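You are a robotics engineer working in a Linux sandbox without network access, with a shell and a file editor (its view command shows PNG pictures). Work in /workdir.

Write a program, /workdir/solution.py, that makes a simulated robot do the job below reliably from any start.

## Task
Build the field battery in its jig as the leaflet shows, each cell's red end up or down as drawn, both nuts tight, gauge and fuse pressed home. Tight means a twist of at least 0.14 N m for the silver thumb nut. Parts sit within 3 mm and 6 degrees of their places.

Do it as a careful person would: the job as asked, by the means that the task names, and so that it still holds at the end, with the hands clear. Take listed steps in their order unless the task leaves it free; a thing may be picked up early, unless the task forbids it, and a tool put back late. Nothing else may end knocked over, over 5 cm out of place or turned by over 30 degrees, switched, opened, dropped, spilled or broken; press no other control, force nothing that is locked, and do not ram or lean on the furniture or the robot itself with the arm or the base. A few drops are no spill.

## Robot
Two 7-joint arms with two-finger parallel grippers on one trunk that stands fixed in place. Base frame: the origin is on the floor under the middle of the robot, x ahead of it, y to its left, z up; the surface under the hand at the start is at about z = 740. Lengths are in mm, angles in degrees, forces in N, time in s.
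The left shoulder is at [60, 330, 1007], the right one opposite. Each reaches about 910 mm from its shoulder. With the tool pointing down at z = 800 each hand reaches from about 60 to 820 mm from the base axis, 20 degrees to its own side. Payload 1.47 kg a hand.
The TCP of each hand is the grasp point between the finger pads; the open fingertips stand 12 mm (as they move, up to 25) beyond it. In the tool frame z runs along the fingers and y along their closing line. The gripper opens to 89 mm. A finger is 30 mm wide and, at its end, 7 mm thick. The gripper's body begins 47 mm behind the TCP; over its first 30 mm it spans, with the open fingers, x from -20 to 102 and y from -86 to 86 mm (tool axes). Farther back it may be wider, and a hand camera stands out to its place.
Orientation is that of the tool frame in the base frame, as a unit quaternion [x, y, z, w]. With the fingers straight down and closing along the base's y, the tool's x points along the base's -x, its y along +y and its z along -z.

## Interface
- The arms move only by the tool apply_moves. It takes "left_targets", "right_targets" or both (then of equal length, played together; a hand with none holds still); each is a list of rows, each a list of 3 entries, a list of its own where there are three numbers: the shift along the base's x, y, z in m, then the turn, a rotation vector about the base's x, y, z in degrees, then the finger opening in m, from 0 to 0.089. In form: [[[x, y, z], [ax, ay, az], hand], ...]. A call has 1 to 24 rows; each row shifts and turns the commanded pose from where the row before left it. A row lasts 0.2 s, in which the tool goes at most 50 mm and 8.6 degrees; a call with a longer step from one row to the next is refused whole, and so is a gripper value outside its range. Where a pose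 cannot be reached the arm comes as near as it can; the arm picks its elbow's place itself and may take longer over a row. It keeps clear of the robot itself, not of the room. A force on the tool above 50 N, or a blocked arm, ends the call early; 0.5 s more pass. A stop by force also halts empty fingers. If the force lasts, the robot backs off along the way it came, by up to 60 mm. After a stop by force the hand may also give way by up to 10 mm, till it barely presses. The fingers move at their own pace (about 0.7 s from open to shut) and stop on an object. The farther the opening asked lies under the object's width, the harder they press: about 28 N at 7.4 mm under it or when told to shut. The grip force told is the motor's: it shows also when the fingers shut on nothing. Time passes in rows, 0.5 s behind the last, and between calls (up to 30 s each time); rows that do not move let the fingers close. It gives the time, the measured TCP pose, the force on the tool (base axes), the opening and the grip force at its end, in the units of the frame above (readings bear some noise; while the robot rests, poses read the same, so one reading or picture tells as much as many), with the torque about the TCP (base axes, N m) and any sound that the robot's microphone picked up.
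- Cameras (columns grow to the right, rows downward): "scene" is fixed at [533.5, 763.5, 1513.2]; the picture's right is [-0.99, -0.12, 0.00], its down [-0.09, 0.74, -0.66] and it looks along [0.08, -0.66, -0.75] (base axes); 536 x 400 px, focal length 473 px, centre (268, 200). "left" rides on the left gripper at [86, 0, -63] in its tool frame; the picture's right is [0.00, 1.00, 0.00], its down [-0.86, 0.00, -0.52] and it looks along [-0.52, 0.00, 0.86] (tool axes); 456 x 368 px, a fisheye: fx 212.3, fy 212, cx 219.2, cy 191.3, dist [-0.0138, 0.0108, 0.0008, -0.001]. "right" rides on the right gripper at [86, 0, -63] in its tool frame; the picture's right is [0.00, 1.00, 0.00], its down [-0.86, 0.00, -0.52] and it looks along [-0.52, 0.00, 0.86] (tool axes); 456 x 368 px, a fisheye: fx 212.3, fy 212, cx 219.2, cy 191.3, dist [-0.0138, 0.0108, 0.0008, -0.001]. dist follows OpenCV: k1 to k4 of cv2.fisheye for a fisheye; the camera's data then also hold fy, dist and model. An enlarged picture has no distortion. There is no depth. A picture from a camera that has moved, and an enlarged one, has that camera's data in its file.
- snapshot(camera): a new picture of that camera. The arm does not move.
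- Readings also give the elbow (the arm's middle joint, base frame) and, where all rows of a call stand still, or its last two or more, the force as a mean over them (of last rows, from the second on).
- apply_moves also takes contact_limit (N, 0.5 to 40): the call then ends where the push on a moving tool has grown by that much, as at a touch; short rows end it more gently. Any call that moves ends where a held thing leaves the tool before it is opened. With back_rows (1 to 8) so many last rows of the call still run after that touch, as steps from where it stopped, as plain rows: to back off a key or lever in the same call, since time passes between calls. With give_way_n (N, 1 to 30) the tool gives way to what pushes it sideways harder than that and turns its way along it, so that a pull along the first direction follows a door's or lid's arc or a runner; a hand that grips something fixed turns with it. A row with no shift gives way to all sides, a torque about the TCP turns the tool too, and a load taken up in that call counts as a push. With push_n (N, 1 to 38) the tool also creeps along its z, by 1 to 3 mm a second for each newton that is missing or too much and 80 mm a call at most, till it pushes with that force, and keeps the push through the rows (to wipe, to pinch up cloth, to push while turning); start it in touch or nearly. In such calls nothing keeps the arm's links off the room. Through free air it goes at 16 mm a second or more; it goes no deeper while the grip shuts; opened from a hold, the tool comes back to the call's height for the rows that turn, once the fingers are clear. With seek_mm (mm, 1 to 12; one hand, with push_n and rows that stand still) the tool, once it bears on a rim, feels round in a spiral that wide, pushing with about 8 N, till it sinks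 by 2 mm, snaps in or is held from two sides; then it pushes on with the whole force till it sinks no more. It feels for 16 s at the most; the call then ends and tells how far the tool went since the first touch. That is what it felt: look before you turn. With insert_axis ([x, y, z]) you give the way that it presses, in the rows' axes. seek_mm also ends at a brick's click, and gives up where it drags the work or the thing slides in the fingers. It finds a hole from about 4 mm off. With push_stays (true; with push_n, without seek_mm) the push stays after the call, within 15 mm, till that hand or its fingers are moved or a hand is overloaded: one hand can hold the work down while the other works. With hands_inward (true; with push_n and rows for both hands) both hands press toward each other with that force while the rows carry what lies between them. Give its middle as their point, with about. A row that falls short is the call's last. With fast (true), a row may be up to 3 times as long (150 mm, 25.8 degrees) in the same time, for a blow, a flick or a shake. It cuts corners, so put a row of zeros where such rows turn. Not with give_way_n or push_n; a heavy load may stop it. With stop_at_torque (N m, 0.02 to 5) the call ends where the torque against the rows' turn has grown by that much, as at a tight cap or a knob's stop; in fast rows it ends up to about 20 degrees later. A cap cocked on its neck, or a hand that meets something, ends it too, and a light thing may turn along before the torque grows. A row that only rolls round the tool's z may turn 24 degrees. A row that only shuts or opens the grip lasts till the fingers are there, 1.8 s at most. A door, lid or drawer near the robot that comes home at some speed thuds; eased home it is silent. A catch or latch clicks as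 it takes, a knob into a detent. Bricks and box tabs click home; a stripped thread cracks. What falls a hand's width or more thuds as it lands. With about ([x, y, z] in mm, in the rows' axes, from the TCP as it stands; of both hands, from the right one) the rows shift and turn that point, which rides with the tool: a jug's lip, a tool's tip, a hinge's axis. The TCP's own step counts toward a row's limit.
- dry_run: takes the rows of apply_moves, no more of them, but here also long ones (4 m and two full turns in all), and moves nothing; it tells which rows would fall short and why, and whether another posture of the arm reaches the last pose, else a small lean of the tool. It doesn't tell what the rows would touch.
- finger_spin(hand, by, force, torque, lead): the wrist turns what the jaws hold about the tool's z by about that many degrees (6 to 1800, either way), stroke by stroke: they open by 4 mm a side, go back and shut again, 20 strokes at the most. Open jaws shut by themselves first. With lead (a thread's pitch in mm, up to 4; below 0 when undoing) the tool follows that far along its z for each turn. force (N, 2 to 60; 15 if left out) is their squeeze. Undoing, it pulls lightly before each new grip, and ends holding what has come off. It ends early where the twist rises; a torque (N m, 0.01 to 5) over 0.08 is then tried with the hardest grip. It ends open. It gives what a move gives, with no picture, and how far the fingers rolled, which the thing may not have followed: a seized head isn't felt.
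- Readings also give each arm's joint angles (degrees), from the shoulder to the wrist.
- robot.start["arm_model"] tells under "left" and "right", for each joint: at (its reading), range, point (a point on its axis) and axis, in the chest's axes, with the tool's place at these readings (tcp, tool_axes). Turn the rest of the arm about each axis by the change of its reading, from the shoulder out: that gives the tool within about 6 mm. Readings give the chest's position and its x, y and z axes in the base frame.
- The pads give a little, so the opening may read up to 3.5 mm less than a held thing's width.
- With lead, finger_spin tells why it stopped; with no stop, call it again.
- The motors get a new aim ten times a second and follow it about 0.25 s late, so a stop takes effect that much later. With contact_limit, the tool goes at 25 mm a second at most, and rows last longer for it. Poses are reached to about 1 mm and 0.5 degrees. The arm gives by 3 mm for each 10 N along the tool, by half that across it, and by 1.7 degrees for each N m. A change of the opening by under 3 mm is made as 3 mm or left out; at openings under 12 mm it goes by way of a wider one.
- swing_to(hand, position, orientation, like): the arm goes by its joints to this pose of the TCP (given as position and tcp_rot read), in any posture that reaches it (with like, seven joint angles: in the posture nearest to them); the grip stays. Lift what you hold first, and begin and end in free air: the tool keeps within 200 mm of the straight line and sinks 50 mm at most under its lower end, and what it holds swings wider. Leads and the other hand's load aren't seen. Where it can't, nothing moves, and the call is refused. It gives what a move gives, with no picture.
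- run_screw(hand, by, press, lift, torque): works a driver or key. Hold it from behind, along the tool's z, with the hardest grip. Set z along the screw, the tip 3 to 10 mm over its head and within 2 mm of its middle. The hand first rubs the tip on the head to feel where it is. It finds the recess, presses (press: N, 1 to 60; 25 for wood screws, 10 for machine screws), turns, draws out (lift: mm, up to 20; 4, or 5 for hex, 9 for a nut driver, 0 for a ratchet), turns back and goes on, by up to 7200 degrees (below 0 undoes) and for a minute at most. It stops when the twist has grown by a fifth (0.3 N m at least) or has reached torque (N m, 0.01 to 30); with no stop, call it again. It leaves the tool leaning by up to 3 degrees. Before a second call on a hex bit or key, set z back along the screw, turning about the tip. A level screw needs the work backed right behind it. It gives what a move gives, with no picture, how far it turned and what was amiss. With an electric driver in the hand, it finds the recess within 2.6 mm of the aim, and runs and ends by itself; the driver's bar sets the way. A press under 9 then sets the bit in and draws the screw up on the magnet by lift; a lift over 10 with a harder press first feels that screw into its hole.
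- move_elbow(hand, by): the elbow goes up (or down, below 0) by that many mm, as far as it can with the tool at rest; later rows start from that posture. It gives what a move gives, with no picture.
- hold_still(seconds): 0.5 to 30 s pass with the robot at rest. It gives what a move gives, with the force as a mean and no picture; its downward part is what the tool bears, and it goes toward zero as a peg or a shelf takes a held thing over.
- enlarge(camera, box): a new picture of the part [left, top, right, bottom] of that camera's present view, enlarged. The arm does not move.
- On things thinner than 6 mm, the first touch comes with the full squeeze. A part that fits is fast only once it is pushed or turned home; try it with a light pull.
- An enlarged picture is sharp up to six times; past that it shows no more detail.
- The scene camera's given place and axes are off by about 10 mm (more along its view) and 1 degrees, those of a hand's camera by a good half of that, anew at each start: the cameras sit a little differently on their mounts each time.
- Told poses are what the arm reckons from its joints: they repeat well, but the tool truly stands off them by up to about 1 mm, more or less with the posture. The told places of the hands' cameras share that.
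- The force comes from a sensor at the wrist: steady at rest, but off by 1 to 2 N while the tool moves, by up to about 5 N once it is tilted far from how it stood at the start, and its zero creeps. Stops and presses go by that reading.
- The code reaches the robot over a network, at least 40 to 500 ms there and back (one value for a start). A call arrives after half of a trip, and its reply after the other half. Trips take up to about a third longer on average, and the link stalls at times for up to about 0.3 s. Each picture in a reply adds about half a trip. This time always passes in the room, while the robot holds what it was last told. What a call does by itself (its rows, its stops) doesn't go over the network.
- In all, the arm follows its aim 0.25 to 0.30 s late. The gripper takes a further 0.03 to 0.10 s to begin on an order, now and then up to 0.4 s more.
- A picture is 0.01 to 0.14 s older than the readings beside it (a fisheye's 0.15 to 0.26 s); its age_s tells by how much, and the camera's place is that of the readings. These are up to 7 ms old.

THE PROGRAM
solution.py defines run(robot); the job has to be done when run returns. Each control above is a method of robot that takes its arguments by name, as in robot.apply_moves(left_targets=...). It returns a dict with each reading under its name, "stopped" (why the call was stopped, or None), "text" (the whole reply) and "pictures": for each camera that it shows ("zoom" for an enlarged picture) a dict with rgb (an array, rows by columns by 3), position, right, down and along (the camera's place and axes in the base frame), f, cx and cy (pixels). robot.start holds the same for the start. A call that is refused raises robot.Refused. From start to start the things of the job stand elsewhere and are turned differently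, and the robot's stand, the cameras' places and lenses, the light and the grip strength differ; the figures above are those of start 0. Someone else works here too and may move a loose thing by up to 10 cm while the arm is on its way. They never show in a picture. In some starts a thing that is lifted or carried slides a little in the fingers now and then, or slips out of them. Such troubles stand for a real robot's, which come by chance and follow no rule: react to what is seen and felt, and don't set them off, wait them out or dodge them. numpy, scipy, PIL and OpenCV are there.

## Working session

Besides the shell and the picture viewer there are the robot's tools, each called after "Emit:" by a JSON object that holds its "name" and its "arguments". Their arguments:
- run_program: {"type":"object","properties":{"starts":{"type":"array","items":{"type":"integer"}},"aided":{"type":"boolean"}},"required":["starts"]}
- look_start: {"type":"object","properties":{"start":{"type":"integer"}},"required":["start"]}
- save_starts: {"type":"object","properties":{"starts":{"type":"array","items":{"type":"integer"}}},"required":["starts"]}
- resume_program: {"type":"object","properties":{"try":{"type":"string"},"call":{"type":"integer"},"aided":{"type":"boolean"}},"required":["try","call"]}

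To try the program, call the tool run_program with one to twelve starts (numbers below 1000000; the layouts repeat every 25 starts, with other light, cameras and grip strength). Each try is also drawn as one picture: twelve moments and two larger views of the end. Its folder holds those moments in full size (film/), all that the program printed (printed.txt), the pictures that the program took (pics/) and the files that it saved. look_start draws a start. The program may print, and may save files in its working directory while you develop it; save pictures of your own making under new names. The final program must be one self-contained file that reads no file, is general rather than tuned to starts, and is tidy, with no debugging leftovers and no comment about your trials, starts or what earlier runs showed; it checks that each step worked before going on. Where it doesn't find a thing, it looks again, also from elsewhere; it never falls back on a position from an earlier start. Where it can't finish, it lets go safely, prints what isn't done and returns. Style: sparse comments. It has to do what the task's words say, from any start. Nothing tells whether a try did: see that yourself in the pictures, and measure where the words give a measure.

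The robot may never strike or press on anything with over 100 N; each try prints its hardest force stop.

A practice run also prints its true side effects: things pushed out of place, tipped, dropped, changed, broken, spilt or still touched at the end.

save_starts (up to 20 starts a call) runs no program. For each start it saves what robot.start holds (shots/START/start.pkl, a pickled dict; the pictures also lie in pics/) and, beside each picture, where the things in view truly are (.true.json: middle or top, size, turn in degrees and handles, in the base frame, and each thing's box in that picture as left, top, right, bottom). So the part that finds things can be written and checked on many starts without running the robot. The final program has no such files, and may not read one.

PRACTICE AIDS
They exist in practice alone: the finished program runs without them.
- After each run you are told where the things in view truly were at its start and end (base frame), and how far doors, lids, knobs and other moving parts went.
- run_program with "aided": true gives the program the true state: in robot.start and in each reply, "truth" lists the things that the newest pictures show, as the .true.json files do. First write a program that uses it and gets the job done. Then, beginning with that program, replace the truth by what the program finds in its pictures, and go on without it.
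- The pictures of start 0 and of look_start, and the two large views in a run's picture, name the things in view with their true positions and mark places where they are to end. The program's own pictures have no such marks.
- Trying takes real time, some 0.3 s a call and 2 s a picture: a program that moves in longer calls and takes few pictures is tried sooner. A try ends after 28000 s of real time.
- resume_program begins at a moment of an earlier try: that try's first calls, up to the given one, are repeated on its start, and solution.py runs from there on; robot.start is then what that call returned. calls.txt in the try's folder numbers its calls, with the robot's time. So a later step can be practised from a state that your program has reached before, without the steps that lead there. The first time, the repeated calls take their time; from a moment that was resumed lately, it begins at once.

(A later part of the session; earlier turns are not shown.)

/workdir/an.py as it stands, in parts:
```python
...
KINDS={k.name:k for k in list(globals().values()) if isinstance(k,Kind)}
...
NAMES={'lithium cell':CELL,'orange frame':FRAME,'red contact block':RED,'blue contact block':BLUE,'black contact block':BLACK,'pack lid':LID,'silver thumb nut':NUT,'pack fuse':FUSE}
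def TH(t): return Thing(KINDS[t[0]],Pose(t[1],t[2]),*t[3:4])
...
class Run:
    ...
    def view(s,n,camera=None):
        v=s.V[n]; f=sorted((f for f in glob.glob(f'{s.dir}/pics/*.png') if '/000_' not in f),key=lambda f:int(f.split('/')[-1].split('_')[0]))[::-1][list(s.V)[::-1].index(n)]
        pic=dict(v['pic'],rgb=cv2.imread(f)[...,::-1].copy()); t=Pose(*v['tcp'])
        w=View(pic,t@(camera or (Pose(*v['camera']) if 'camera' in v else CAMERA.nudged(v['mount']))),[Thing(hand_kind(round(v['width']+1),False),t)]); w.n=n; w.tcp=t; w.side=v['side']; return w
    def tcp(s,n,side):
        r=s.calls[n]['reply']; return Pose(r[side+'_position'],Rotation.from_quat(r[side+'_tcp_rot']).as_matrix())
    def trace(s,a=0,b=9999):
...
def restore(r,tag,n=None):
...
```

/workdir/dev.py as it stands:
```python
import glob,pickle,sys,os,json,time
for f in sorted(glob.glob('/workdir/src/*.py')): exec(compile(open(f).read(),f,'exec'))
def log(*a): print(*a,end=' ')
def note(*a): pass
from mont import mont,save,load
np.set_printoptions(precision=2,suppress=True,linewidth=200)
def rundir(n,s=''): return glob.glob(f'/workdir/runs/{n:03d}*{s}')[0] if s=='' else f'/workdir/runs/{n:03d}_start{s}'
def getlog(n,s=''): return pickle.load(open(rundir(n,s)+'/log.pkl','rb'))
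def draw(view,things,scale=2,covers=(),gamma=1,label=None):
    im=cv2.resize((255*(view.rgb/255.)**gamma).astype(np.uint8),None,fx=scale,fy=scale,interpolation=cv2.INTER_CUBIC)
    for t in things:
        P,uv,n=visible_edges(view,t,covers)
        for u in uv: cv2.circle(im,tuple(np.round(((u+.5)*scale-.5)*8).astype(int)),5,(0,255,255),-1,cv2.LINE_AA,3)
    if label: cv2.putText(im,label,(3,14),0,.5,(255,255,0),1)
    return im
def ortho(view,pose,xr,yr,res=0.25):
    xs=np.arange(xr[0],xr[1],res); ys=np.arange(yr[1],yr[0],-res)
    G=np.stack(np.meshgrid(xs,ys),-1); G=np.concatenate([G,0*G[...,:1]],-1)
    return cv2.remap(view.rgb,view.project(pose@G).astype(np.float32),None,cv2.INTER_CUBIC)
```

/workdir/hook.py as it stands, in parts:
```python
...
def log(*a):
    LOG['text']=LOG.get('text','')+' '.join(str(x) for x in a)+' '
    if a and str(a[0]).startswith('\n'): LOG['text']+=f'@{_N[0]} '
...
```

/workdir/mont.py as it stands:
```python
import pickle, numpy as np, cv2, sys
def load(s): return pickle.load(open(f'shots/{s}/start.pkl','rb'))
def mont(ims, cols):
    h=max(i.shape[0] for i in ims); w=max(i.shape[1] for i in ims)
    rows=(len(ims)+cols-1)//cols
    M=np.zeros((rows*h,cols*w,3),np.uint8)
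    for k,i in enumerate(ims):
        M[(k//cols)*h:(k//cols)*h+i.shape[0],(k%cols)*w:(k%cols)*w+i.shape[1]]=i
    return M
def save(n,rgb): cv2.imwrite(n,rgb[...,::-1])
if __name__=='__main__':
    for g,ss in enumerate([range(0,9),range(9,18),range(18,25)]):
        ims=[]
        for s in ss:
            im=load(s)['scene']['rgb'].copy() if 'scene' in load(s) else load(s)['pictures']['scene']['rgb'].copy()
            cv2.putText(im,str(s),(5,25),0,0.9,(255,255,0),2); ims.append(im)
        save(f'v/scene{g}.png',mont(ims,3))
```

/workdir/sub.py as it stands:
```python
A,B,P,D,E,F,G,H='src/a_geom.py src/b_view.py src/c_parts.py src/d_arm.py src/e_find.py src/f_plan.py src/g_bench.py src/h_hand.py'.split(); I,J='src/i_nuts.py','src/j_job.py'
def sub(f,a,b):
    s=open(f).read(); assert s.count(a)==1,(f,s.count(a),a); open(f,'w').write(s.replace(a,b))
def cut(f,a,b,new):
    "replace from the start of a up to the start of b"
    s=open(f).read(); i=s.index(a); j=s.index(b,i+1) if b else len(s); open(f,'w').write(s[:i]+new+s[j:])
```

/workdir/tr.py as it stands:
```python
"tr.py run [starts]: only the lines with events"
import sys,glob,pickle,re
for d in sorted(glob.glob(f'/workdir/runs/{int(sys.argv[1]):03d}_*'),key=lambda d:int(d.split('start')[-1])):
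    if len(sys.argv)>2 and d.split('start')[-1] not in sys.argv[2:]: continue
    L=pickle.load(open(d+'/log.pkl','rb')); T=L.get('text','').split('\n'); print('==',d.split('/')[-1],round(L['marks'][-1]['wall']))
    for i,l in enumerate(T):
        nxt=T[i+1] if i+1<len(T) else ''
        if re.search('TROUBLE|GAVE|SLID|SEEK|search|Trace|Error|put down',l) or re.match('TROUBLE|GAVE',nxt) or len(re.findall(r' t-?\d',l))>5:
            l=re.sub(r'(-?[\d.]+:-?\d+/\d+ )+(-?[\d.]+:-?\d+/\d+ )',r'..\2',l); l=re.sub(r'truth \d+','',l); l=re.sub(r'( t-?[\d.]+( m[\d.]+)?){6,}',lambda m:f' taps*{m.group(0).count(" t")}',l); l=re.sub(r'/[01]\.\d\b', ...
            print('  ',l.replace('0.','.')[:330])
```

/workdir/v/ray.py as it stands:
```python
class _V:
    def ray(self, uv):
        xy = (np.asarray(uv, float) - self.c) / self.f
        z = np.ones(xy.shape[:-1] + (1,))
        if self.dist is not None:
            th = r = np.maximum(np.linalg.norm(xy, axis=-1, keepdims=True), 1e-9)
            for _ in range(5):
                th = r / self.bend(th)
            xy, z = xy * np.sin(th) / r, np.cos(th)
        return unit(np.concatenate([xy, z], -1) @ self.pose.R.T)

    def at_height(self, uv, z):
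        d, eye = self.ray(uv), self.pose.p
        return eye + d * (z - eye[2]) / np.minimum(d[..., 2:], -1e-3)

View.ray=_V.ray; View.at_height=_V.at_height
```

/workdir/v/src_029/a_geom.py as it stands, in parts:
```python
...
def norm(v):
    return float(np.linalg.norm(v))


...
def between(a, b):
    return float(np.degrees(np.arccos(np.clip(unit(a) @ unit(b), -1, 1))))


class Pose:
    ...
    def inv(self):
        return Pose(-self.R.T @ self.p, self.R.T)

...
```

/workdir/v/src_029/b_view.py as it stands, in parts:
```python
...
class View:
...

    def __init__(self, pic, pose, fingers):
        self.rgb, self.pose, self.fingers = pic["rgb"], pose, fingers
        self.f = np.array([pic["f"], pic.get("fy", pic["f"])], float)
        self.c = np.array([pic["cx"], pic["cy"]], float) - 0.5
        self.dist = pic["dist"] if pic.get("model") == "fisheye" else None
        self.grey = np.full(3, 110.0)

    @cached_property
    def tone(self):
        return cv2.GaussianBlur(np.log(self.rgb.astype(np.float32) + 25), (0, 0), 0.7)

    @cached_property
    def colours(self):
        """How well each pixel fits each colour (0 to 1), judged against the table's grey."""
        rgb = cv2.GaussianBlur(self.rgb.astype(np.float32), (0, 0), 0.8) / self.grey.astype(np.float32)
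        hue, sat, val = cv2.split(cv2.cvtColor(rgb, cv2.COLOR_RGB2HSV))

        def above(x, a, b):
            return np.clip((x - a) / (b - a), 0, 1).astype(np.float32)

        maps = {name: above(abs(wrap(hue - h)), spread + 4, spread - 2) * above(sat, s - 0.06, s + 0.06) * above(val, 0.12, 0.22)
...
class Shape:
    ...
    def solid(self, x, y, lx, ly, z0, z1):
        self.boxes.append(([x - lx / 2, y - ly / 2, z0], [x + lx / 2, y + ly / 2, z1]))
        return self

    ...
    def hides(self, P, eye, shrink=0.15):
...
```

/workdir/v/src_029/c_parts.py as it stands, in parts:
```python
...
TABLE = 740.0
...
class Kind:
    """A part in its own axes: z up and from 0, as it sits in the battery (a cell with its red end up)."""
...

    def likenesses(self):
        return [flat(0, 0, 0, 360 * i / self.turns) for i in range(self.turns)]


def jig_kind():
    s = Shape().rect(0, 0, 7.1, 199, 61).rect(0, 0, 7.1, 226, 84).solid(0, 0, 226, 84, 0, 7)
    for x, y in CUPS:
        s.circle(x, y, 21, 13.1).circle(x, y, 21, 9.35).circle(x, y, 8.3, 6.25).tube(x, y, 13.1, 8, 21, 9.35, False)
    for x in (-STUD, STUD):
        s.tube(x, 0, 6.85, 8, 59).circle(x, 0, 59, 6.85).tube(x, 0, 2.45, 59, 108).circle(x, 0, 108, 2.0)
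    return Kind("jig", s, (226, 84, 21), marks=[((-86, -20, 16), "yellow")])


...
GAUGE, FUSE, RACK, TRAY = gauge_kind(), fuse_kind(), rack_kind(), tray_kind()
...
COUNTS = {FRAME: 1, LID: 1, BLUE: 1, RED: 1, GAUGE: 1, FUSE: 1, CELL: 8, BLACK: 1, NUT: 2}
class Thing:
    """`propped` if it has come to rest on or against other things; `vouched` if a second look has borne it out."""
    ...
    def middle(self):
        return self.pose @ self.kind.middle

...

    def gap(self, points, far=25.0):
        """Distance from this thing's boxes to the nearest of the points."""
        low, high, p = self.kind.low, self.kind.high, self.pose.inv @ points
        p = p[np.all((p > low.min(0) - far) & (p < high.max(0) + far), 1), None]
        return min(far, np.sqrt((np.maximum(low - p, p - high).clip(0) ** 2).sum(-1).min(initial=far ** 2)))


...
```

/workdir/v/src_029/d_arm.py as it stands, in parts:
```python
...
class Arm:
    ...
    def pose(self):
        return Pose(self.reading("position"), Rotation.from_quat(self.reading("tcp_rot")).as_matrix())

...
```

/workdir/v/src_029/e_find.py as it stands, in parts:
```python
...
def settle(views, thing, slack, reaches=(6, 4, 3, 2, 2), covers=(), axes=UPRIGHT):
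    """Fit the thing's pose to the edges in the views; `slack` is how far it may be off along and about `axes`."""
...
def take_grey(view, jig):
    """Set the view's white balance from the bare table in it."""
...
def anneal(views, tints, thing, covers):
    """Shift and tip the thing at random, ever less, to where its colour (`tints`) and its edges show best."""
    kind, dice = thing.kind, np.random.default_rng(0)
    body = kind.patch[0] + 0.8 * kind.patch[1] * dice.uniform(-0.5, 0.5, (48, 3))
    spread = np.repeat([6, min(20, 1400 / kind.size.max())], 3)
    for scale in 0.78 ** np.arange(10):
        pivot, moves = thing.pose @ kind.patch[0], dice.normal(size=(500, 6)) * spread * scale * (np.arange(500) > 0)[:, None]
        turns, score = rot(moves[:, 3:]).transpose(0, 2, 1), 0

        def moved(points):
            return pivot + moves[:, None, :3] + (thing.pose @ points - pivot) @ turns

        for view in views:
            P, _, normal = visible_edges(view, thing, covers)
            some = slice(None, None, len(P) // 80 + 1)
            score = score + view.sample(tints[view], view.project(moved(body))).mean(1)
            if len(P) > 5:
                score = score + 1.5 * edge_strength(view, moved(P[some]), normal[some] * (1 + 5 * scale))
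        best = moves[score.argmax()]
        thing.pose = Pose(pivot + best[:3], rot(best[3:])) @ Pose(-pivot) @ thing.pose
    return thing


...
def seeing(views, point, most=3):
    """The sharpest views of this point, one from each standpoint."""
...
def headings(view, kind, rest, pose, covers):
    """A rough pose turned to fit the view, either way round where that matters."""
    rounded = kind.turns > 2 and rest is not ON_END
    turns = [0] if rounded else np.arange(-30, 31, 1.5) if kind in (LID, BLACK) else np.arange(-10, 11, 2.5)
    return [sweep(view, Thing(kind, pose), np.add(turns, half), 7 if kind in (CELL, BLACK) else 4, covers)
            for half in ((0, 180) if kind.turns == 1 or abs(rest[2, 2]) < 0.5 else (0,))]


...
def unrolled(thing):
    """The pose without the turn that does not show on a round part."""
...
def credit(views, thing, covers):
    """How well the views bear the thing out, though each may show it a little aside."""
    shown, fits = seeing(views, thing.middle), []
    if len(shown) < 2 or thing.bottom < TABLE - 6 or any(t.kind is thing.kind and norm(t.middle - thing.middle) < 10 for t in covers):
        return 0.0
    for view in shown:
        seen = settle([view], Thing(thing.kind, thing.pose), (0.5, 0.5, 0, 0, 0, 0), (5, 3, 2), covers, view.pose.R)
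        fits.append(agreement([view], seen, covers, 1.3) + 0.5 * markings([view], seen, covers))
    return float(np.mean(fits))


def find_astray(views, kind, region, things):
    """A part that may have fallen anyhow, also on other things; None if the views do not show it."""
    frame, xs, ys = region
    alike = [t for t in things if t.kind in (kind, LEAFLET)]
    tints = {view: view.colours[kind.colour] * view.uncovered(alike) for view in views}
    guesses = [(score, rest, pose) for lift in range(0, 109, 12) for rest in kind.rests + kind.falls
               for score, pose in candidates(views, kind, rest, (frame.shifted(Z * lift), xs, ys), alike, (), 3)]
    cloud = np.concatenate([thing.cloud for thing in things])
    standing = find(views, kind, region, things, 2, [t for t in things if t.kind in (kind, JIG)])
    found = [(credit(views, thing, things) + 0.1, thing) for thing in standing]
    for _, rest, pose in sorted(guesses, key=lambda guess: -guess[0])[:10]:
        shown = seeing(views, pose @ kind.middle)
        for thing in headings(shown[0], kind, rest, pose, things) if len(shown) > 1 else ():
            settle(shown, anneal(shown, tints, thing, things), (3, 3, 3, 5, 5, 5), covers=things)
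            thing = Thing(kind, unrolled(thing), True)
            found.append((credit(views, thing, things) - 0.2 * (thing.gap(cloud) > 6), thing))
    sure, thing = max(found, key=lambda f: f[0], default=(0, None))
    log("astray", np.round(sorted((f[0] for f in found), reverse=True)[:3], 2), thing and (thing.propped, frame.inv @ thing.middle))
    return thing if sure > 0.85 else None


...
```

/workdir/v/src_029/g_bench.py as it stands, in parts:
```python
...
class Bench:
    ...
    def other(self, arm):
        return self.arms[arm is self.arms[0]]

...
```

```bash
cd /workdir && sed -i "s/TROUBLE|GAVE|SLID/TROUBLE|FORCED|SEATED|GAVE|SLID/" tr.py && python tr.py 30 | sed 's/array//g; s/  */ /g' | cut -c1-260
```

```text
== 030_start37 4832
 FORCED DROP 0 @74 
 TROUBLE the cell slipped out of the fingers @76 cel1.89 astray [1.4 .78 .77] (False, ([-209.04189685, 47.54226582, 9. ])) 
 FORCED DROP 2 @146 
 TROUBLE the cell slipped out of the fingers @148 cel2.08 astray [1.23 1.23 1.22] (True, ([-42.71368001, 63.97953348, 1.755402 ])) 
 pick cell right 4.2 tilt 14 @156 s.81 s.88 s.89 s.91 put down m.86 end .5 
 FORCED DROP 4 @246 
 TROUBLE the cell slipped out of the fingers @248 astray [1.26 1.26 1.26] (True, ([ -5.28904392, -17.97290768, 31.06093193])) 
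 pick cell left 3.3 tilt 19 @252 s.94 s.92 s.89 s.85 put down m.41 SLID .81 [-.6 -. 1.1] [ . . -.] end 1.3 
 pick cell left 9.4 tilt 20 @303 s.97 r.53 s.93 s.89 s.79 m.76 SLID .93 [ .5 -. 1.1] [-. 2. -.] a.84 m.93 a.80 in -4.1 end -.4 s.94 r.71 
 pick cell left 3.9 tilt 20 @331 s.89 r.37 s.87 s.93 s.95 put down m.83 end .3 
 FORCED DROP 6 @369 
 TROUBLE the cell slipped out of the fingers @371 cel2.21 astray [1.38 1.13 1.12] (False, ([ 62.00514435, 10.14501577, 9. ])) 
 pick cell left 6.2 tilt 20 @375 s.96 r.43 s.93 s.89 s.96 put down m.59 SLID .91 [-.8 -.1 -. ] [-. -. -.] end -.0 
 pick cell right 3.6 tilt 15 @427 s.79 r.60 s.81 s.70 s.86 put down 
 TROUBLE the cell slipped out of the fingers @441 cel2.16 astray [1.34 1.05 1.05] (False, ([-138.11921625, -167.97561187, 9. ])) 
 pick frame right 2.2 tilt 0 @473 s.94 s.94 s.95 s.94 
 TROUBLE the frame slipped out of the fingers @490 fra1.83 astray [1.47 .61 .55] (False, ([ -.28854705, -129.4674849 , 8.6 ])) 
 FORCED DROP 8 @508 
 TROUBLE the frame slipped out of the fingers @510 fra1.76 astray [1.3 .71 .7 ] (False, ([-114.28675395, -68.18536771, 8.6 ])) 
 pick frame left 1.7 tilt 40 @514 s.88 s.79 s.76 s.78 m.96 a.88 t-.2 t.0 end 33.6 m.70 SLID .82 [-.2 -. -.3] [ . -7. -.] a.90 t.3 t.4 end 32.9 m.69 SLID .81 [.1 . .1] [-. -4. -.] a.87 t.1 t-.0 end 38.3 
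 TROUBLE the frame does not go into its place @559 put down m.73 end -2.0 
 pick frame left 5.2 tilt 40 @567 s.94 s.88 s.90 s.90 m.96 a.87 t.0 t.1 end -4.7 m.96 a.87 t.2 t.1 end -5.0 m.95 a.89 t-.2 t-.0 end -4.6 
 TROUBLE the frame does not go into its place @612 put down m.98 end -5.7 
 pick nut left 2.7 tilt 15 @743 s.92 s.76 s.74 s.79 
 TROUBLE the nut slipped out of the fingers @760 nut2.17 nut1.26 astray [1.49 1.28 1.07] (False, ([-182.68783695, -61.03526846, 6. ])) 
 pick nut left 3.5 tilt 30 @764 s.93 s.82 s.72 s.70 m.89 a.78 m.93 a.75 in -2.1 SEEK [ .1 -.4 -1. ] end -1.0 s.74 
 FORCED DROP 15 @1048 
 TROUBLE the gauge slipped out of the fingers @1050 astray [.84 .84 .83] (True, ([ -29.25450481, -117.79779088, 12.63463974])) astray [.93 .91 .82] (True, ([ -3.5599306 , -117.83417549, 12.70378333])) 
 pick gauge right 4.8 tilt 20 @1058 s.83 s.98 s.94 s.97 put down m.89 end -.4 
== 030_start44 6385
 FORCED DROP 1 @98 
 TROUBLE the cell slipped out of the fingers @100 cel1.89 astray [1.17 1.09 1.08] (False, ([ -56.22247677, -107.32595427, 9. ])) 
 pick cell left 3.4 tilt 30 @152 s.91 r.19 s.88 s.85 s.87 
 TROUBLE the cell slipped out of the fingers @169 cel2.09 astray [1.35 .99 .97] (False, ([-342.45247781, -14.66486657, 9. ])) 
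 pick cell left 3.4 tilt 30 @173 s.65 
 TROUBLE the cell is not as it was @175 cel1.85 astray [1.44 1.13 1.02] (False, ([-252.76999083, 55.92303167, 32.5 ])) 
 FORCED DROP 3 @193 
 TROUBLE the cell slipped out of the fingers @195 cel2.09 astray [1.24 1.15 1.14] (False, ([ 33.89459826, -69.19745526, 9. ])) 
 pick cell right 1.3 tilt 0 @227 s.97 r.57 s.89 s.92 s.85 m.90 a.94 m.87 a.90 in -1.9 SEEK [ 2. 1.1 -.4] end -.3 s.85 r.50 
 FORCED DROP 5 @265 
 TROUBLE the cell slipped out of the fingers @267 astray [1.03 .89 .88] (True, ([-38.10076281, -15.57725003, 41.21678561])) 
 pick cell right 11.5 tilt 42 @271 s.63 s.44 
 TROUBLE the cell does not show between the fingers @275 astray [.73 .67 .56] (True, ([-27.32221297, -23.54601886, 42.78583628])) 
 search @280 astray [.86 .73 .71] (True, ([-54.24694172, -3.44314438, 83.92344439])) 
 pick cell right 1.1 tilt 12 @315 s.32 
 TROUBLE the cell is not as it was @317 astray [.99 .99 .52] (True, ([-35.23618607, -16.14811213, 41.77240774])) 
 pick cell right 8.8 tilt 50 @321 s.54 s.48 s.44 
 TROUBLE the cell does not show between the fingers @327 astray [.68 .62 .53] (True, ([-26.41151433, -22.57246389, 36.09209939])) 
 search @332 astray [1.13 1.13 .9 ] (True, ([-35.47673851, -17.87012358, 53.54967855])) 
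 pick cell right 2.8 tilt 7 @367 s.95 s.96 s.96 s.91 put down m.88 end .6 
 pick cell right 3.4 tilt 0 @387 s.96 r.61 s.94 s.91 s.82 m.97 a.92 m.82 a.89 in -1.8 SEEK [-.6 -.1 -1. ] end -.8 s.96 r.58 
 pick cell left 4.4 tilt 20 @411 s.91 r.55 s.76 s.72 s.75 put down m.65 SLID .9 [. .1 .1] [. . .] end -.3 
 pick cell right 6.3 tilt 5 @463 s.81 r.41 s.91 s.90 s.75 put down m.68 end .3 
 FORCED DROP 7 @501 
 TROUBLE the cell slipped out of the fingers @503 cel1.71 astray [1.22 1.16 1.15] (False, ([ 65.17956173, -76.00403615, 9. ])) 
 pick cell right 5.4 tilt 5 @511 s.83 r.62 s.82 s.66 s.88 put down m.70 SLID .81 [-.2 . .1] [-. . .] end .2 
 FORCED DROP 9 @604 
 TROUBLE the red block slipped out of the fingers @606 astray [.97 .9 .89] (True, ([16.96137976, -4.13788072, 73.21375446])) 
 TROUBLE there is no way to bring a red block to its place @610 
 search @610 astray [1.1 1.02 .94] (True, ([-51.05979798, 4.77182704, 6.11083977])) 
 TROUBLE there is no way to bring a red block to its place @645 
 search @645 astray [.99 .92 .83] (True, ([-54.86167915, .43446901, 7.9723612 ])) 
 TROUBLE there is no way to bring a red block to its place @679 
 search @679 red1.25 
 FORCED DROP 11 @771 
 TROUBLE the black block slipped out of the fingers @773 bla2.11 astray [1.25 1.24 .89] (False, ([173.9906834 , -39.87398341, 7. ])) 
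 pick lid right 5.3 tilt 10 @801 s.96 s.95 s.97 s.96 m.53 SLID .9 [-1.3 -. 6.1] [ . -1. -.] a.82 t-.3 t.1 end .4 s.98 
 pick nut left 3.0 tilt 20 @826 s.90 s.46 s.50 
 TROUBLE the nut was missed by the fingers @841 nut2.22 astray [1.44 1.09 1.09] (False, ([-222.5681646, 21.174839 , 6. ])) 
 pick nut left 4.1 tilt 40 @869 s.91 s.74 s.72 s.78 m.96 a.85 m.95 a.83 in -1.9 SEEK [ .9 -.1 -1.6] end -1.6 s.73 
 pick fuse right 5.2 tilt 5 @1169 s.07 
 TROUBLE the fuse is not as it was @1171 fus2.44 astray [1.55 1.26 1.26] (False, ([151.98554032, 2.70384028, 3. ])) 
 pick fuse right 4.2 tilt 5 @1175 s.94 r.23 s.80 s.82 s.80 put down 
 TROUBLE the fuse slipped out of the fingers @1190 astray [1.21 1.2 1.09] (True, ([-85.22328246, -2.04989515, 21.66730019])) 
 TROUBLE there is no way to bring a fuse to its place @1194 
 search @1194 astray [1.08 1.08 1.07] (True, ([-9.0659104 , -27.01585785, 15.84868794])) 
 TROUBLE there is no way to bring a fuse to its place @1229 
 search @1229 astray [1.1 1.08 1.08] (True, ([-9.87552588, -26.29561084, 8.17117323])) 
 TROUBLE there is no way to bring a fuse to its place @1263 
 search @1263 astray [1.09 1.06 1.06] (True, ([-87.57594603, -18.34364691, 12.51783479])) 
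 TROUBLE there is no way to bring a fuse to its place @1297 
 search @1297 astray [1.03 1.03 1.02] (True, ([-9.4506876 , -27.07619449, 15.7349046 ])) 
 TROUBLE there is no way to bring a fuse to its place @1331 
 search @1331 astray [1.11 1.07 1.06] (True, ([-89.93974513, -24.24309489, 9.82559005])) 
 TROUBLE there is no way to bring a fuse to its place @1365 
 search @1365 astray [1.14 1.1 1.06] (True, ([-91.1846115 , -17.52194208, 17.39006779])) 
 TROUBLE there is no way to bring a fuse to its place @1399 
 search @1399 astray [1.07 1.05 1.04] (True, ([-88.70248039, -24.23612339, 8.23660197])) 
 TROUBLE there is no way to bring a fuse to its place @1433 
 search @1433 astray [1.11 1.03 1.03] (True, ([-89.27703372, -24.61826596, 1.37253561])) 
 TROUBLE there is no way to bring a fuse to its place @1467 
 search @1467 astray [1.14 1.09 1.09] (True, ([-91.71188109, -18.92335319, 2.24970834])) 
 pick fuse left 18.2 tilt 43 @1501 s.66 
 TROUBLE the fuse cannot be reached @1508 
 GAVE UP the fuse cannot be reached @1508 
== 030_start47 4461
 search @56 cel1.70 
 pick red block right 4.7 tilt 0 @349 s.96 s.96 s.96 s.72 m.89 a.78 m.88 a.75 in -2.4 SEEK [-4.3 -1.4 .6] end .5 s.96 
 FORCED DROP 10 @387 
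 TROUBLE the blue block slipped out of the fingers @389 astray [1.42 1.42 1.42] (True, ([-12.39244824, -2.76658862, 9.02330186])) 
 pick blue block right 1.6 tilt 9 @393 s.98 s.90 s.91 s.73 put down m.87 end .4 
 FORCED DROP 12 @473 
 TROUBLE the lid slipped out of the fingers @475 astray [1.42 1.42 1.42] (True, ([ 17.89612848, -1.08220421, 104.50703293])) 
 pick lid right 1.9 tilt 9 @479 s.96 s.94 s.92 s.93 put down m.87 end .5 
 FORCED DROP 13 @542 
 TROUBLE the nut slipped out of the fingers @544 nut2.10 astray [1.38 1.2 1.19] (False, ([-213.24584423, 4.36032884, 6. ])) 
 pick nut left 4.4 tilt 30 @552 s.90 s.71 s.71 s.71 m.95 a.72 m.92 a.70 in -1.9 SEEK [ .3 .2 -1.4] end -1.4 s.71 
 pick nut right 3.5 tilt 30 @581 s.94 s.69 s.62 s.71 m.85 a.59 m.90 a.70 in -1.4 SEEK [-.1 .6 -1.9] end -1.9 s.73 
 FORCED DROP 15 @841 
 TROUBLE the gauge slipped out of the fingers @843 astray [.88 .84 .81] (True, ([36.22697596, -2.32226761, 84.22160389])) 
 TROUBLE there is no way to bring a gauge to its place @847 
 search @847 astray [.95 .89 .85] (True, ([ 25.65045947, -16.49573161, 108.05758725])) 
 pick gauge right 1.8 tilt 19 @881 s.22 
 TROUBLE the gauge is not as it was @883 astray [1.09 .92 .9 ] (True, ([ 29.11926237, -6.17391424, 105.42157769])) 
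 pick gauge right 4.2 tilt 8 @887 s.34 
 TROUBLE the gauge is not as it was @889 astray [.93 .92 .85] (True, ([36.77272047, -2.17395396, 85.14059303])) 
 TROUBLE there is no way to bring a gauge to its place @893 
 search @893 astray [1.37 .92 .9 ] (True, ([ 24.39381795, -1.27977797, 108.19645302])) 
 pick gauge right 2.1 tilt 1 @927 s.94 s.86 s.83 s.87 put down m.93 end -2.2 
 pick fuse right 5.4 tilt 0 @1003 s.81 r.27 s.79 s.78 s.65 m.83 SLID .93 [-.2 .1 -.1] [ . 2. -.] a.82 m.95 a.85 ..-.4:19/1 s.95 ..4.0:24/1 
== 030_start49 1648
 pick cell left 2.4 tilt 30 @112 s.74 
 TROUBLE the cell is not as it was @114 cel1.77 astray [1.35 1.04 1.04] (False, ([-218.89195573, -56.82100161, 32.5 ])) 
 pick cell left 2.5 tilt 20 @142 s.90 r.25 s.83 s.76 s.78 m.88 a.92 m.94 a.77 in -1.8 SEEK [-1.7 -1. -.8] end -.7 s.97 r.21 
 pick cell left 4.0 tilt 15 @194 s.90 r.63 s.76 s.85 s.82 m.86 a.73 m.89 a.75 in -1.8 SEEK [-.4 .7 -.4] end -.2 s.83 r.57 
 FORCED DROP 8 @331 
 TROUBLE the frame slipped out of the fingers @333 fra1.27 astray [.98 .97 .96] (True, ([-37.6423016 , 12.81035189, 82.8411817 ])) 
 TROUBLE there is no way to bring a frame to its place @341 
 search @341 astray [.96 .95 .87] (True, ([-17.05738438, 1.50835757, 77.77723947])) 
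 pick frame left 6.2 tilt 48 @372 s.56 s.58 s.55 
 TROUBLE the frame was missed by the fingers @386 fra1.91 astray [1.42 1. .96] (False, ([-49.28795213, 75.50648417, 8.6 ])) 
 TROUBLE there is no way to bring a frame to its place @396 
 search @396 fra1.42 
 TROUBLE there is no way to bring a frame to its place @424 
 search @424 fra1.40 
 TROUBLE there is no way to bring a frame to its place @451 
 search @451 fra1.35 
 TROUBLE there is no way to bring a frame to its place @478 
 search @478 fra1.42 
 TROUBLE there is no way to bring a frame to its place @505 
 search @505 fra1.36 
 TROUBLE there is no way to bring a frame to its place @532 
 search @532 fra1.41 
 TROUBLE there is no way to bring a frame to its place @559 
 search @559 fra1.40 
 TROUBLE there is no way to bring a frame to its place @586 
 search @586 fra1.36 
 TROUBLE there is no way to bring a frame to its place @613 
 GAVE UP there is no way to bring a frame to its place @613 
```

```bash
cd /workdir && python tr.py 28 | grep ==; ls -la --time-style=full-iso runs/030_start*/log.pkl; cat > t39.py <<'E'
from an import *
ims=[]
for s,ns in ((37,(512,514,516,569)),(49,(335,337,392,394))):
    r=Run(30,s)
    for n in ns:
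        n=min(k for k in r.V if k>=n); v=r.view(n); A=[a for a in r.log['astray'] if n in a['views'] and a['found']]
        im=draw(v,[TH(a['found']) for a in A],1,label=f'{s}/{n}',gamma=.8); ims.append(cv2.resize(im,(400,int(400*im.shape[0]/im.shape[1]))))
        print(s,n,[(u['centre'],u['tilt'],u['yaw']) for u in r.calls[n]['reply']['truth'] if 'frame' in u['name']])
save('v/z.png',mont(ims,4))
E
python t39.py
```

```text
== 028_start51 3201
== 028_start52 4192
== 028_start53 4309
== 028_start54 3427
== 028_start59 3417
== 028_start60 4131
== 028_start62 62
== 028_start63 4049
== 028_start64 3889
== 028_start66 1230
== 028_start67 3610
== 028_start68 4192
-rw-r--r-- 1 agent agent 6775877 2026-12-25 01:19:33.301149673 +0000 runs/030_start37/log.pkl
-rw-r--r-- 1 agent agent 7938328 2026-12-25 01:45:28.165215254 +0000 runs/030_start44/log.pkl
-rw-r--r-- 1 agent agent 5707139 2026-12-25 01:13:22.225134022 +0000 runs/030_start47/log.pkl
-rw-r--r-- 1 agent agent 3254744 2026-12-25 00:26:27.973015321 +0000 runs/030_start49/log.pkl
37 512 [([616.0, 3.0, 752.0], 173, -131.0)]
37 514 [([616.0, 3.0, 752.0], 173, -131.0)]
37 519 [([616.0, 3.0, 752.0], 173, -131.0)]
37 569 [([606.0, 281.0, 749.0], 180, -1.0)]
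49 339 [([732.0, 9.0, 822.0], 0, -105.0)]
49 339 [([732.0, 9.0, 822.0], 0, -105.0)]
49 394 [([790.0, 11.0, 753.0], 7, -97.0)]
49 394 [([790.0, 11.0, 753.0], 7, -97.0)]
```

View /workdir/v/z.png

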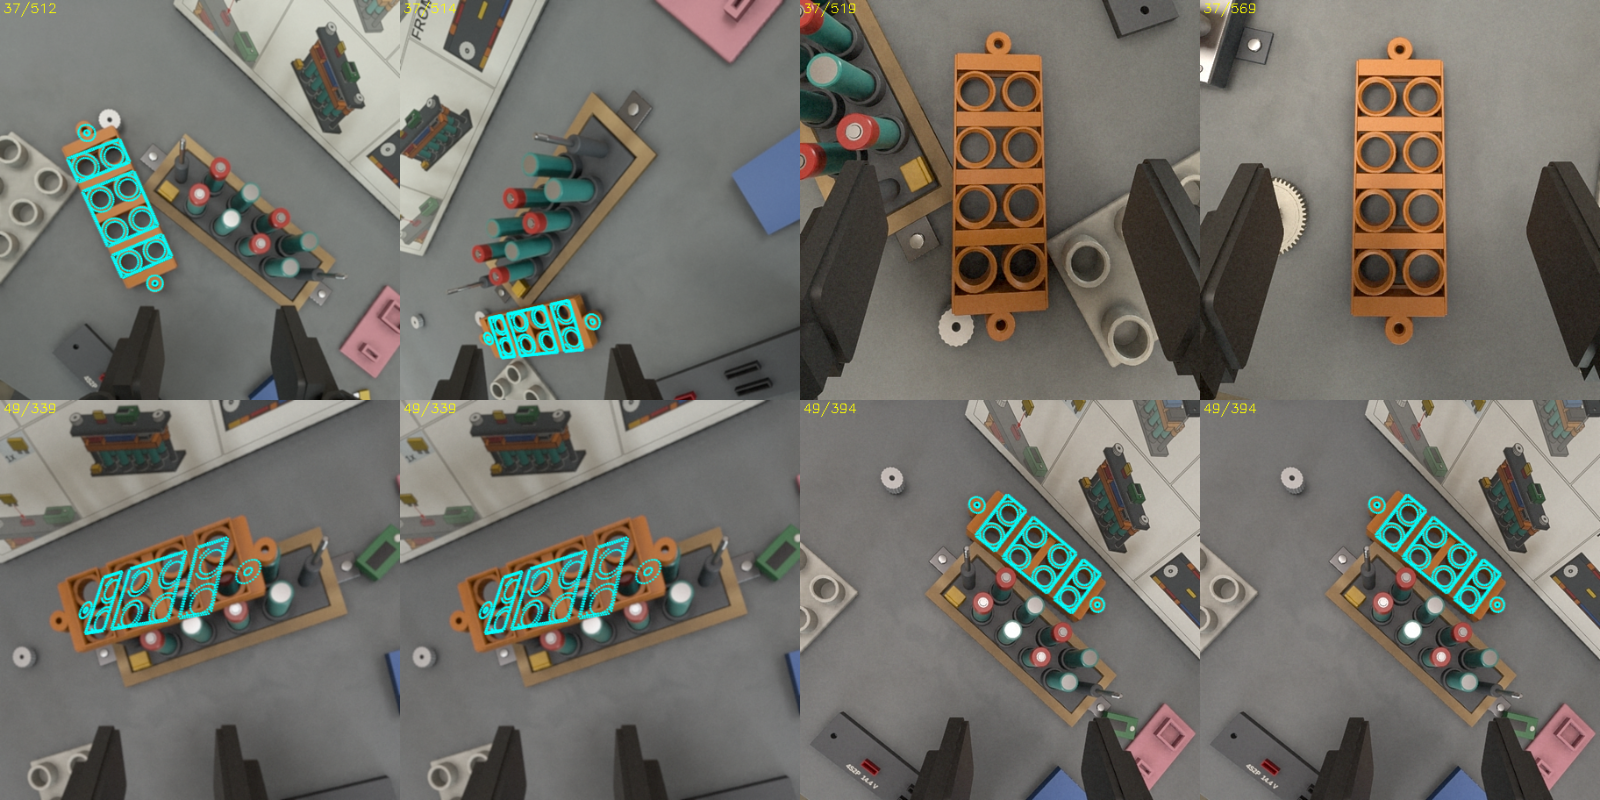

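```bash
cd /workdir && cat > t39.py <<'E'
from an import *
r=Run(30,44); r.trace(1184,1191)
b=restore(r,'step18',1189); arm=b.arms[0]
c=r.calls[1190]; print(c['reply']['text'][:400])
for n in (1188,1189,1190): print(r.tcp(n,'right'), r.calls[n]['reply']['right_joint angles'])
print(b.frame, [ (t.kind.name,t.middle.round()) for t in b.fixed+b.loose])
E
python t39.py | cut -c1-420; python - <<'E'
import cv2,numpy as np
ims=[cv2.imread(f'/workdir/shots/{s}/pics/000_scene.png') for s in (44,1,12)]
cv2.imwrite('/workdir/v/z.png',np.hstack([cv2.resize(i,(536,400)) for i in ims]))
E
```

```text
1184 apply r 2 d=-0.0,-0.0,-2.0 w=0 g=36 {'contact_limit': 3} > 644.5,-323.6,766.7 F=0.0,-0.3,2.2 M=0.02,-0.05,-0.01 w=36.0 g=0.1 
1185 apply r 1 d=0.0,0.0,0.0 w=0 g=8  > 644.5,-323.5,766.7 F=-0.1,-0.1,2.4 M=0.00,-0.06,-0.01 w=19.7 g=25.9 
1186 apply r 2 d=0.0,0.0,0.0 w=0 g=8  > 644.5,-323.5,766.8 F=-0.3,-0.2,2.4 M=0.00,-0.08,-0.01 w=19.7 g=26.8 
1187 enlarge
1188 apply r 3 d=0.0,0.0,20.0 w=0 g=8  > 643.8,-323.9,786.8 F=-0.5,-0.4,2.0 M=0.04,-0.12,-0.01 w=19.7 g=26.0 
1189 apply r 6 d=-0.3,-0.3,107.3 w=0 g=8  > 644.0,-323.7,894.2 F=-0.4,-0.1,2.3 M=0.00,-0.10,-0.03 w=19.7 g=26.1 
1190 apply r 19 d=-121.1,286.3,0.0 w=116 g=8  > 549.2,-99.4,894.4 F=-0.5,0.2,2.1 M=0.00,-0.11,-0.01 w=8.1 g=0.0 stopped in row 13 (right hand): the held thing left the tool; the comm
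  -- trouble
1191 apply r 8 d=-91.3,14.0,97.6 w=33 g=8  > 457.5,-85.0,991.7 F=-0.4,-0.1,2.2 M=0.01,0.04,-0.01 w=8.1 g=0.1 
t: 2549.8
left_position: [259.8, 630.4, 1120.0]
left_tcp_rot: [0.906, 0.424, -0.003, -0.004]
left_wrist_force: [0.7, 0.3, 1.5]
left_moment: [-0.06, 0.09, 0.01]
left_gripper_width: 29.3
left_grasp_force: 0.0
left_joint angles: [-56.3, -21.7, 0.2, 113.3, -0.4, 88.5, -5.9]
left_elbow: [27.1, 280.1, 1298.9]
right_position: [549.2, -99.4, 894.4]
right_tcp_rot: [0.984, 0.176, -0.029, 0.009]
right_wrist_
[643.8, -323.9, 786.8] [-144.4, 102.1, 6.2] [21.0, 38.9, -26.3, 96.9, 26.8, 52.1, 52.8]
[644.0, -323.7, 894.2] [-144.4, 102.1, 6.2] [22.5, 30.0, -29.3, 92.1, 20.8, 64.7, 57.3]
[549.2, -99.4, 894.4] [176.1, 31.5, -5.2] [36.2, 20.3, -12.3, 102.6, 4.6, 61.0, 1.9]
[656.9, -170.6, 740.0] [-0.0, -0.0, -102.7] [('jig', array([ 657., -171.,  750.])), ('leaflet', array([ 858., -229.,  869.])), ('rack', array([541.,  66., 743.])), ('tray', array([ 620., -383.,  742.])), ('fuse', array([ 608., -316.,  743.]))]
```

View /workdir/v/z.png

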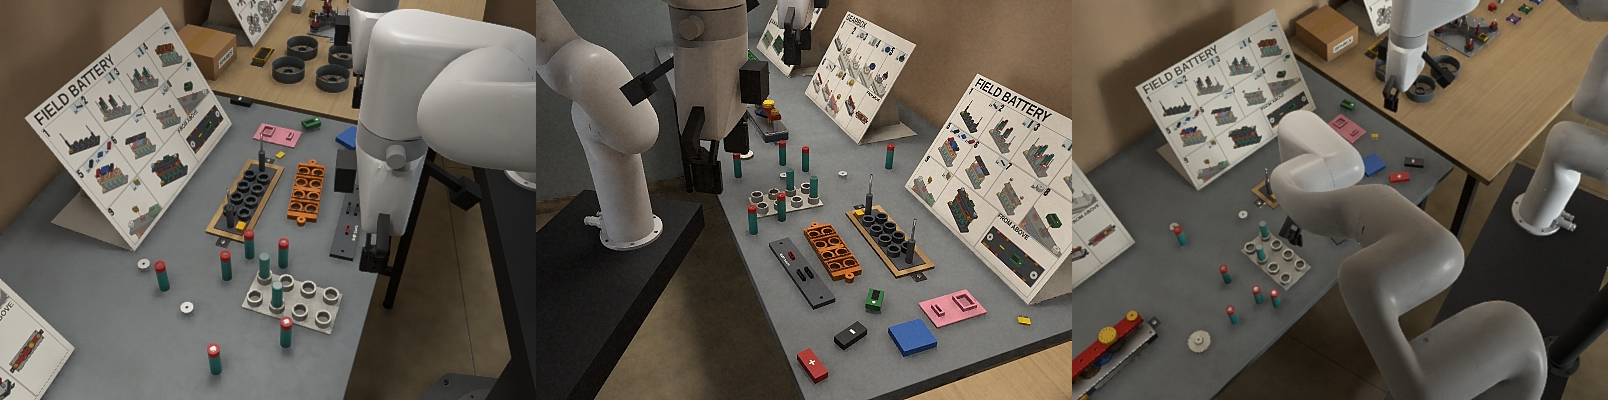

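```bash
cd /workdir && cat > t39.py <<'E'
from an import *
r=Run(30,44); last=None
print(r.calls[1190]['reply']['stopped']); print([ (k,v) for k,v in r.calls[1190]['reply'].items() if 'sound' in k or 'heard' in k])
for n,c in r.calls.items():
    if n>=1187:
        R=c.get('reply',{}); u=[(u['centre'],u['tilt']) for u in R.get('truth',[]) if 'fuse' in u['name']]
        if u and u!=last: print(n,u); last=u
        if n<1200 and 'text' in R: print(n,[l for l in R['text'].split('\n') if 'sound' in l or 'hear' in l or 'thud' in l])
# all natural slips: where lost, where landed
for run,s in [(28,52),(28,53),(28,59),(28,60),(28,67),(30,37),(30,44)]:
    r=Run(run,s); fr=Pose(*[m for m in r.marks if m['state']][0]['state']['frame'])
    for n,c in r.calls.items():
        R=c.get('reply',{})
        if 'left the tool' in (R.get('stopped') or ''):
            side='left' if 'left_targets' in c['args'] or c['args'].get('hand')=='left' else 'right'
            k=max(k for k in range(n-12,n) if r.calls[k]['name']=='enlarge'); 
            t0=[r.calls[j]['reply']['t'] for j in range(k-1,k)][0]
            m=[m for m in r.marks if m['tag']=='trouble' and m['n']>=n][0]['state']; th=[TH(t) for key in('fixed','built','loose') for t in m[key]]
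            miss=[kd for kd in COUNTS if COUNTS[kd]>sum(t.kind is kd for t in th)]
            T=[u for j in range(n,n+8) for u in r.calls[j].get('reply',{}).get('truth',[]) if NAMES.get(u['name']) in miss and all(norm(t.middle-u['centre'])>8 for t in th)]
            print(s,n,c['name'][:5],miss[0].name,f"dt{R['t']-t0:.1f}",(fr.inv@r.tcp(n,side).p).round(),'->',T and ((fr.inv@np.array(T[-1]['centre'])).round(),T[-1]['tilt']))
E
python t39.py | cut -c1-420
```

```text
stopped in row 13 (right hand): the held thing left the tool; the commanded pose is now the measured one
[('heard', 'thud')]
1187 [([645.0, -323.0, 743.0], 90)]
1187 []
1188 [([644.0, -324.0, 763.0], 90)]
1188 []
1189 [([644.0, -324.0, 871.0], 90)]
1189 []
1190 [([345.0, -67.0, 640.0], 22)]
1190 ['heard: thud']
1191 [([164.0, -148.0, 49.0], 90)]
1191 ['heard: thud']
1192 []
1193 []
1194 []
1195 []
1196 []
1197 []
1198 []
1199 []
52 100 apply cell dt3.8 [-219.   23.  196.] -> (array([-194.,   95.,    9.]), 90)
52 119 apply cell dt6.2 [-73. -19. 200.] -> (array([-142.,  -54.,    9.]), 90)
53 465 apply nut dt2.9 [-217.  -25.   53.] -> (array([-218.,  -23.,    6.]), 0)
59 489 apply nut dt2.9 [-196.    8.  159.] -> (array([-198.,   12.,    6.]), 0)
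60 258 apply cell dt3.3 [-118. -113.  154.] -> (array([-88., -76.,   9.]), 90)
60 324 apply frame dt2.0 [  19. -123.   46.] -> (array([  18., -123.,    9.]), 0)
67 181 apply cell dt1.5 [-205.  -19.  110.] -> (array([-205.,  -14.,   38.]), 180)
67 249 apply cell dt5.8 [-221.   42.  252.] -> (array([-230.,   97.,    9.]), 90)
67 319 apply cell dt2.4 [-225.   68.   98.] -> (array([-217.,  120.,    9.]), 90)
67 336 apply cell dt1.3 [-210.   91.   52.] -> (array([-217.,  121.,    9.]), 90)
67 354 apply cell dt1.3 [-211.   92.   52.] -> (array([-217.,  120.,    9.]), 90)
67 563 apply nut dt3.0 [-151.  -21.  146.] -> (array([-152.,  -19.,    6.]), 0)
37 441 apply cell dt7.6 [-118. -159.  158.] -> (array([-136., -167.,    9.]), 90)
37 490 apply frame dt4.5 [   3. -123.  154.] -> (array([   2., -128.,    9.]), 0)
37 760 apply nut dt4.4 [-180.   -7.  158.] -> (array([-182.,  -61.,    6.]), 0)
44 169 apply cell dt2.9 [-365.  -97.  163.] -> (array([-342., -140.,    9.]), 90)
44 1190 apply fuse dt6.6 [ -46. -121.  154.] -> (array([  86., -486., -691.]), 90)
```

```bash
cd /workdir && cat > t40.py <<'E'
"replay the stray searches of run 30"
from an import *
import dev
CASES=[]
for s in (37,44,47,49):
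    r=Run(30,s); fr=Pose(*[m for m in r.marks if m['state']][0]['state']['frame'])
    for a in r.log['astray']:
        kind=KINDS[a['kind']]; things=[TH(t) for t in a['things']]
        T=[u for j in a['views'] for u in r.calls[j]['reply'].get('truth',[]) if (NAMES.get(u['name']) is kind or kind is GAUGE and 'gauge' in u['name']) and all(norm(t.middle-u['centre'])>8 for t in things if t.kind is kind)]
        CASES.append((s,r,a,kind,things,T[-1] if T else None,fr))
def go(i):
    s,r,a,kind,things,u,fr=CASES[i]; views=[take_grey(r.view(n),fr) for n in a['views']]; out=[]; dev.log=lambda *x:out.append(x); t0=time.time()
    t=find_astray(views,kind,(Pose(*a['region'][0]),*a['region'][1:]),things)
    print(i,s,a['views'][0],kind.name,[x[1] for x in out if x[0]=='astray'][0],t and (t.propped,(fr.inv@t.middle).round().tolist(),round(between(t.pose.R[:,2],Z))),'true',u and ((fr.inv@np.array(u['centre'])).round().tolist(),u['tilt']),f'{time.time()-t0:.0f}s',flush=True)
    return views,t
if __name__=='__main__':
    if len(sys.argv)==1:
        for i,(s,r,a,kind,things,u,fr) in enumerate(CASES):
            t=a['found'] and TH(a['found']); e=norm(t.middle-u['centre']) if t and u else -1
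            if e>5 or e<0: print(i,s,a['views'][0],kind.name,t and ((fr.inv@t.middle).round().tolist(),round(between(t.pose.R[:,2],Z))),'true',u and ((fr.inv@np.array(u['centre'])).round().tolist(),u['tilt']))
    else:
        ims=[]
        for i in map(int,sys.argv[1:]):
            views,t=go(i)
            for v in views: ims.append(cv2.resize(draw(v,[t] if t else [],1,CASES[i][4],.8,str(i)),(400,400)))
        save(f'v/z{sys.argv[1]}.png',mont(ims,4))
E
python t40.py
```

```text
8 37 1052 gauge None true None
9 37 1056 gauge ([-31.0, -118.0, 13.0], 89) true None
14 44 269 cell ([-38.0, -16.0, 41.0], 172) true ([-35.0, -18.0, 54.0], 172)
15 44 278 cell None true ([-35.0, -18.0, 54.0], 172)
16 44 313 cell ([-54.0, -30.0, 84.0], 168) true ([-35.0, -18.0, 54.0], 172)
17 44 319 cell ([-35.0, -16.0, 42.0], 170) true ([-35.0, -18.0, 54.0], 172)
18 44 330 cell None true ([-35.0, -18.0, 54.0], 172)
21 44 608 red block ([17.0, -4.0, 73.0], 72) true ([-42.0, -157.0, 7.0], 180)
22 44 643 red block ([-51.0, 5.0, 60.0], 72) true ([-42.0, -157.0, 7.0], 180)
23 44 677 red block ([-55.0, 0.0, 71.0], 35) true ([-42.0, -157.0, 7.0], 180)
27 44 1192 fuse ([-85.0, -20.0, 22.0], 99) true ([86.0, -486.0, -691.0], 90)
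28 44 1227 fuse ([-90.0, -27.0, 16.0], 77) true ([86.0, -486.0, -691.0], 90)
29 44 1261 fuse ([-91.0, -26.0, 8.0], 33) true ([86.0, -486.0, -691.0], 90)
30 44 1295 fuse ([-88.0, -18.0, 13.0], 88) true ([86.0, -486.0, -691.0], 90)
31 44 1329 fuse ([-90.0, -27.0, 16.0], 79) true ([86.0, -486.0, -691.0], 90)
32 44 1363 fuse ([-90.0, -24.0, 10.0], 43) true ([86.0, -486.0, -691.0], 90)
33 44 1397 fuse ([-91.0, -18.0, 17.0], 103) true ([86.0, -486.0, -691.0], 90)
34 44 1431 fuse ([-89.0, -24.0, 8.0], 40) true ([86.0, -486.0, -691.0], 90)
35 44 1465 fuse ([-89.0, -25.0, 10.0], 42) true ([86.0, -486.0, -691.0], 90)
36 44 1499 fuse ([-92.0, -19.0, 20.0], 99) true ([86.0, -486.0, -691.0], 90)
40 47 845 gauge ([36.0, -2.0, 84.0], 121) true None
41 47 879 gauge ([26.0, -16.0, 108.0], 19) true None
42 47 885 gauge ([29.0, -6.0, 105.0], 21) true None
43 47 891 gauge ([37.0, -2.0, 85.0], 140) true None
44 47 925 gauge ([24.0, -10.0, 108.0], 1) true None
46 49 339 frame ([-38.0, 13.0, 83.0], 35) true ([-34.0, 18.0, 82.0], 0)
47 49 370 frame ([-17.0, 11.0, 78.0], 22) true ([-34.0, 18.0, 82.0], 0)
```

```bash
cd /workdir && python - <<'E'
from sub import *
sub(P,'''    return Kind("jig", s,''','''    s.solid(-86, -20, 18, 16, 7, 16)
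    return Kind("jig", s,''')
sub(P,'''    def likenesses(self):''','''    @cached_property
    def core(self):
        """Points spread through the coloured patch."""
        return self.patch[0] + 0.8 * self.patch[1] * np.random.default_rng(0).uniform(-0.5, 0.5, (60, 3))

    def likenesses(self):''')
sub(P,'''    def gap(self, points''','''    def holds(self, points):
        """Which of the points lie inside it."""
        p = self.pose.inv @ points
        return self.kind.shape.hides(p, p + 0.01, 0.5)

    def gap(self, points''')
sub(E,'''    body = kind.patch[0] + 0.8 * kind.patch[1] * dice.uniform(-0.5, 0.5, (48, 3))
''','')
sub(E,"moved(body)","moved(kind.core)")
sub(E,'''    if len(shown) < 2 or thing.bottom < TABLE - 6 or any(t.kind is thing.kind and norm(t.middle - thing.middle) < 10 for t in covers):
        return 0.0
''','''    sunk = np.any([other.holds(thing.pose @ thing.kind.core) for other in covers], 0).mean()
    if len(shown) < 2 or thing.bottom < TABLE - 6 or sunk > 0.12:
        return 0.0
''')
cut(E,'    for _, rest, pose in sorted(guesses','    sure, thing = max(found','''    for _, rest, pose in sorted(guesses, key=lambda guess: -guess[0])[:14]:
        shown = seeing(views, pose @ kind.middle)
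        for guess in headings(shown[0], kind, rest, pose, things) if len(shown) > 1 else ():
            for start in (guess, anneal(shown, tints, Thing(kind, guess.pose), things)):
                thing = Thing(kind, unrolled(settle(shown, start, (4, 4, 4, 4, 4, 4), (10, 7, 5, 3, 2), things)), True)
                found.append((credit(views, thing, things) - 0.2 * (thing.gap(cloud) > 6), thing))
''')
E
(python t40.py 8 14 21 27 40 46 > v/o1.txt 2>&1 &); python t40.py 9 15 17 22 41 47; sleep 8; cat v/o1.txt; python -c "
import cv2,numpy as np
cv2.imwrite('v/z.png',cv2.resize(np.hstack([cv2.imread('v/z8.png'),cv2.imread('v/z9.png')]),None,fx=.6,fy=.6,interpolation=cv2.INTER_AREA))"
```

```text
9 37 1056 gauge [0.93 0.91 0.9 ] (True, [-31.0, -118.0, 13.0], 90) true None 14s
15 44 278 cell [1.2  1.2  0.84] (True, [-36.0, -18.0, 54.0], 173) true ([-35.0, -18.0, 54.0], 172) 6s
17 44 319 cell [1.35 1.35 1.35] (True, [-35.0, -18.0, 55.0], 172) true ([-35.0, -18.0, 54.0], 172) 7s
22 44 643 red block [0.89 0.46 0.  ] (True, [16.0, -6.0, 80.0], 5) true ([-42.0, -157.0, 7.0], 180) 4s
41 47 879 gauge [1.37 0.91 0.9 ] (True, [24.0, -10.0, 108.0], 1) true None 9s
47 49 370 frame [1.39 1.2  1.18] (True, [-34.0, 18.0, 82.0], 2) true ([-34.0, 18.0, 82.0], 0) 16s
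8 37 1052 gauge [0.85 0.85 0.83] (True, [-29.0, -118.0, 13.0], 91) true None 12s
14 44 269 cell [0.87 0.8  0.79] (True, [-26.0, -24.0, 70.0], 167) true ([-35.0, -18.0, 54.0], 172) 7s
21 44 608 red block [0.84 0.75 0.57] None true ([-42.0, -157.0, 7.0], 180) 4s
27 44 1192 fuse [1.23 1.16 1.09] (True, [-86.0, -18.0, 18.0], 94) true ([86.0, -486.0, -691.0], 90) 8s
40 47 845 gauge [1.44 1.44 1.43] (True, [24.0, -10.0, 109.0], 2) true None 9s
46 49 339 frame [1.31 1.06 1.02] (True, [-34.0, 20.0, 79.0], 1) true ([-34.0, 18.0, 82.0], 0) 16s
```

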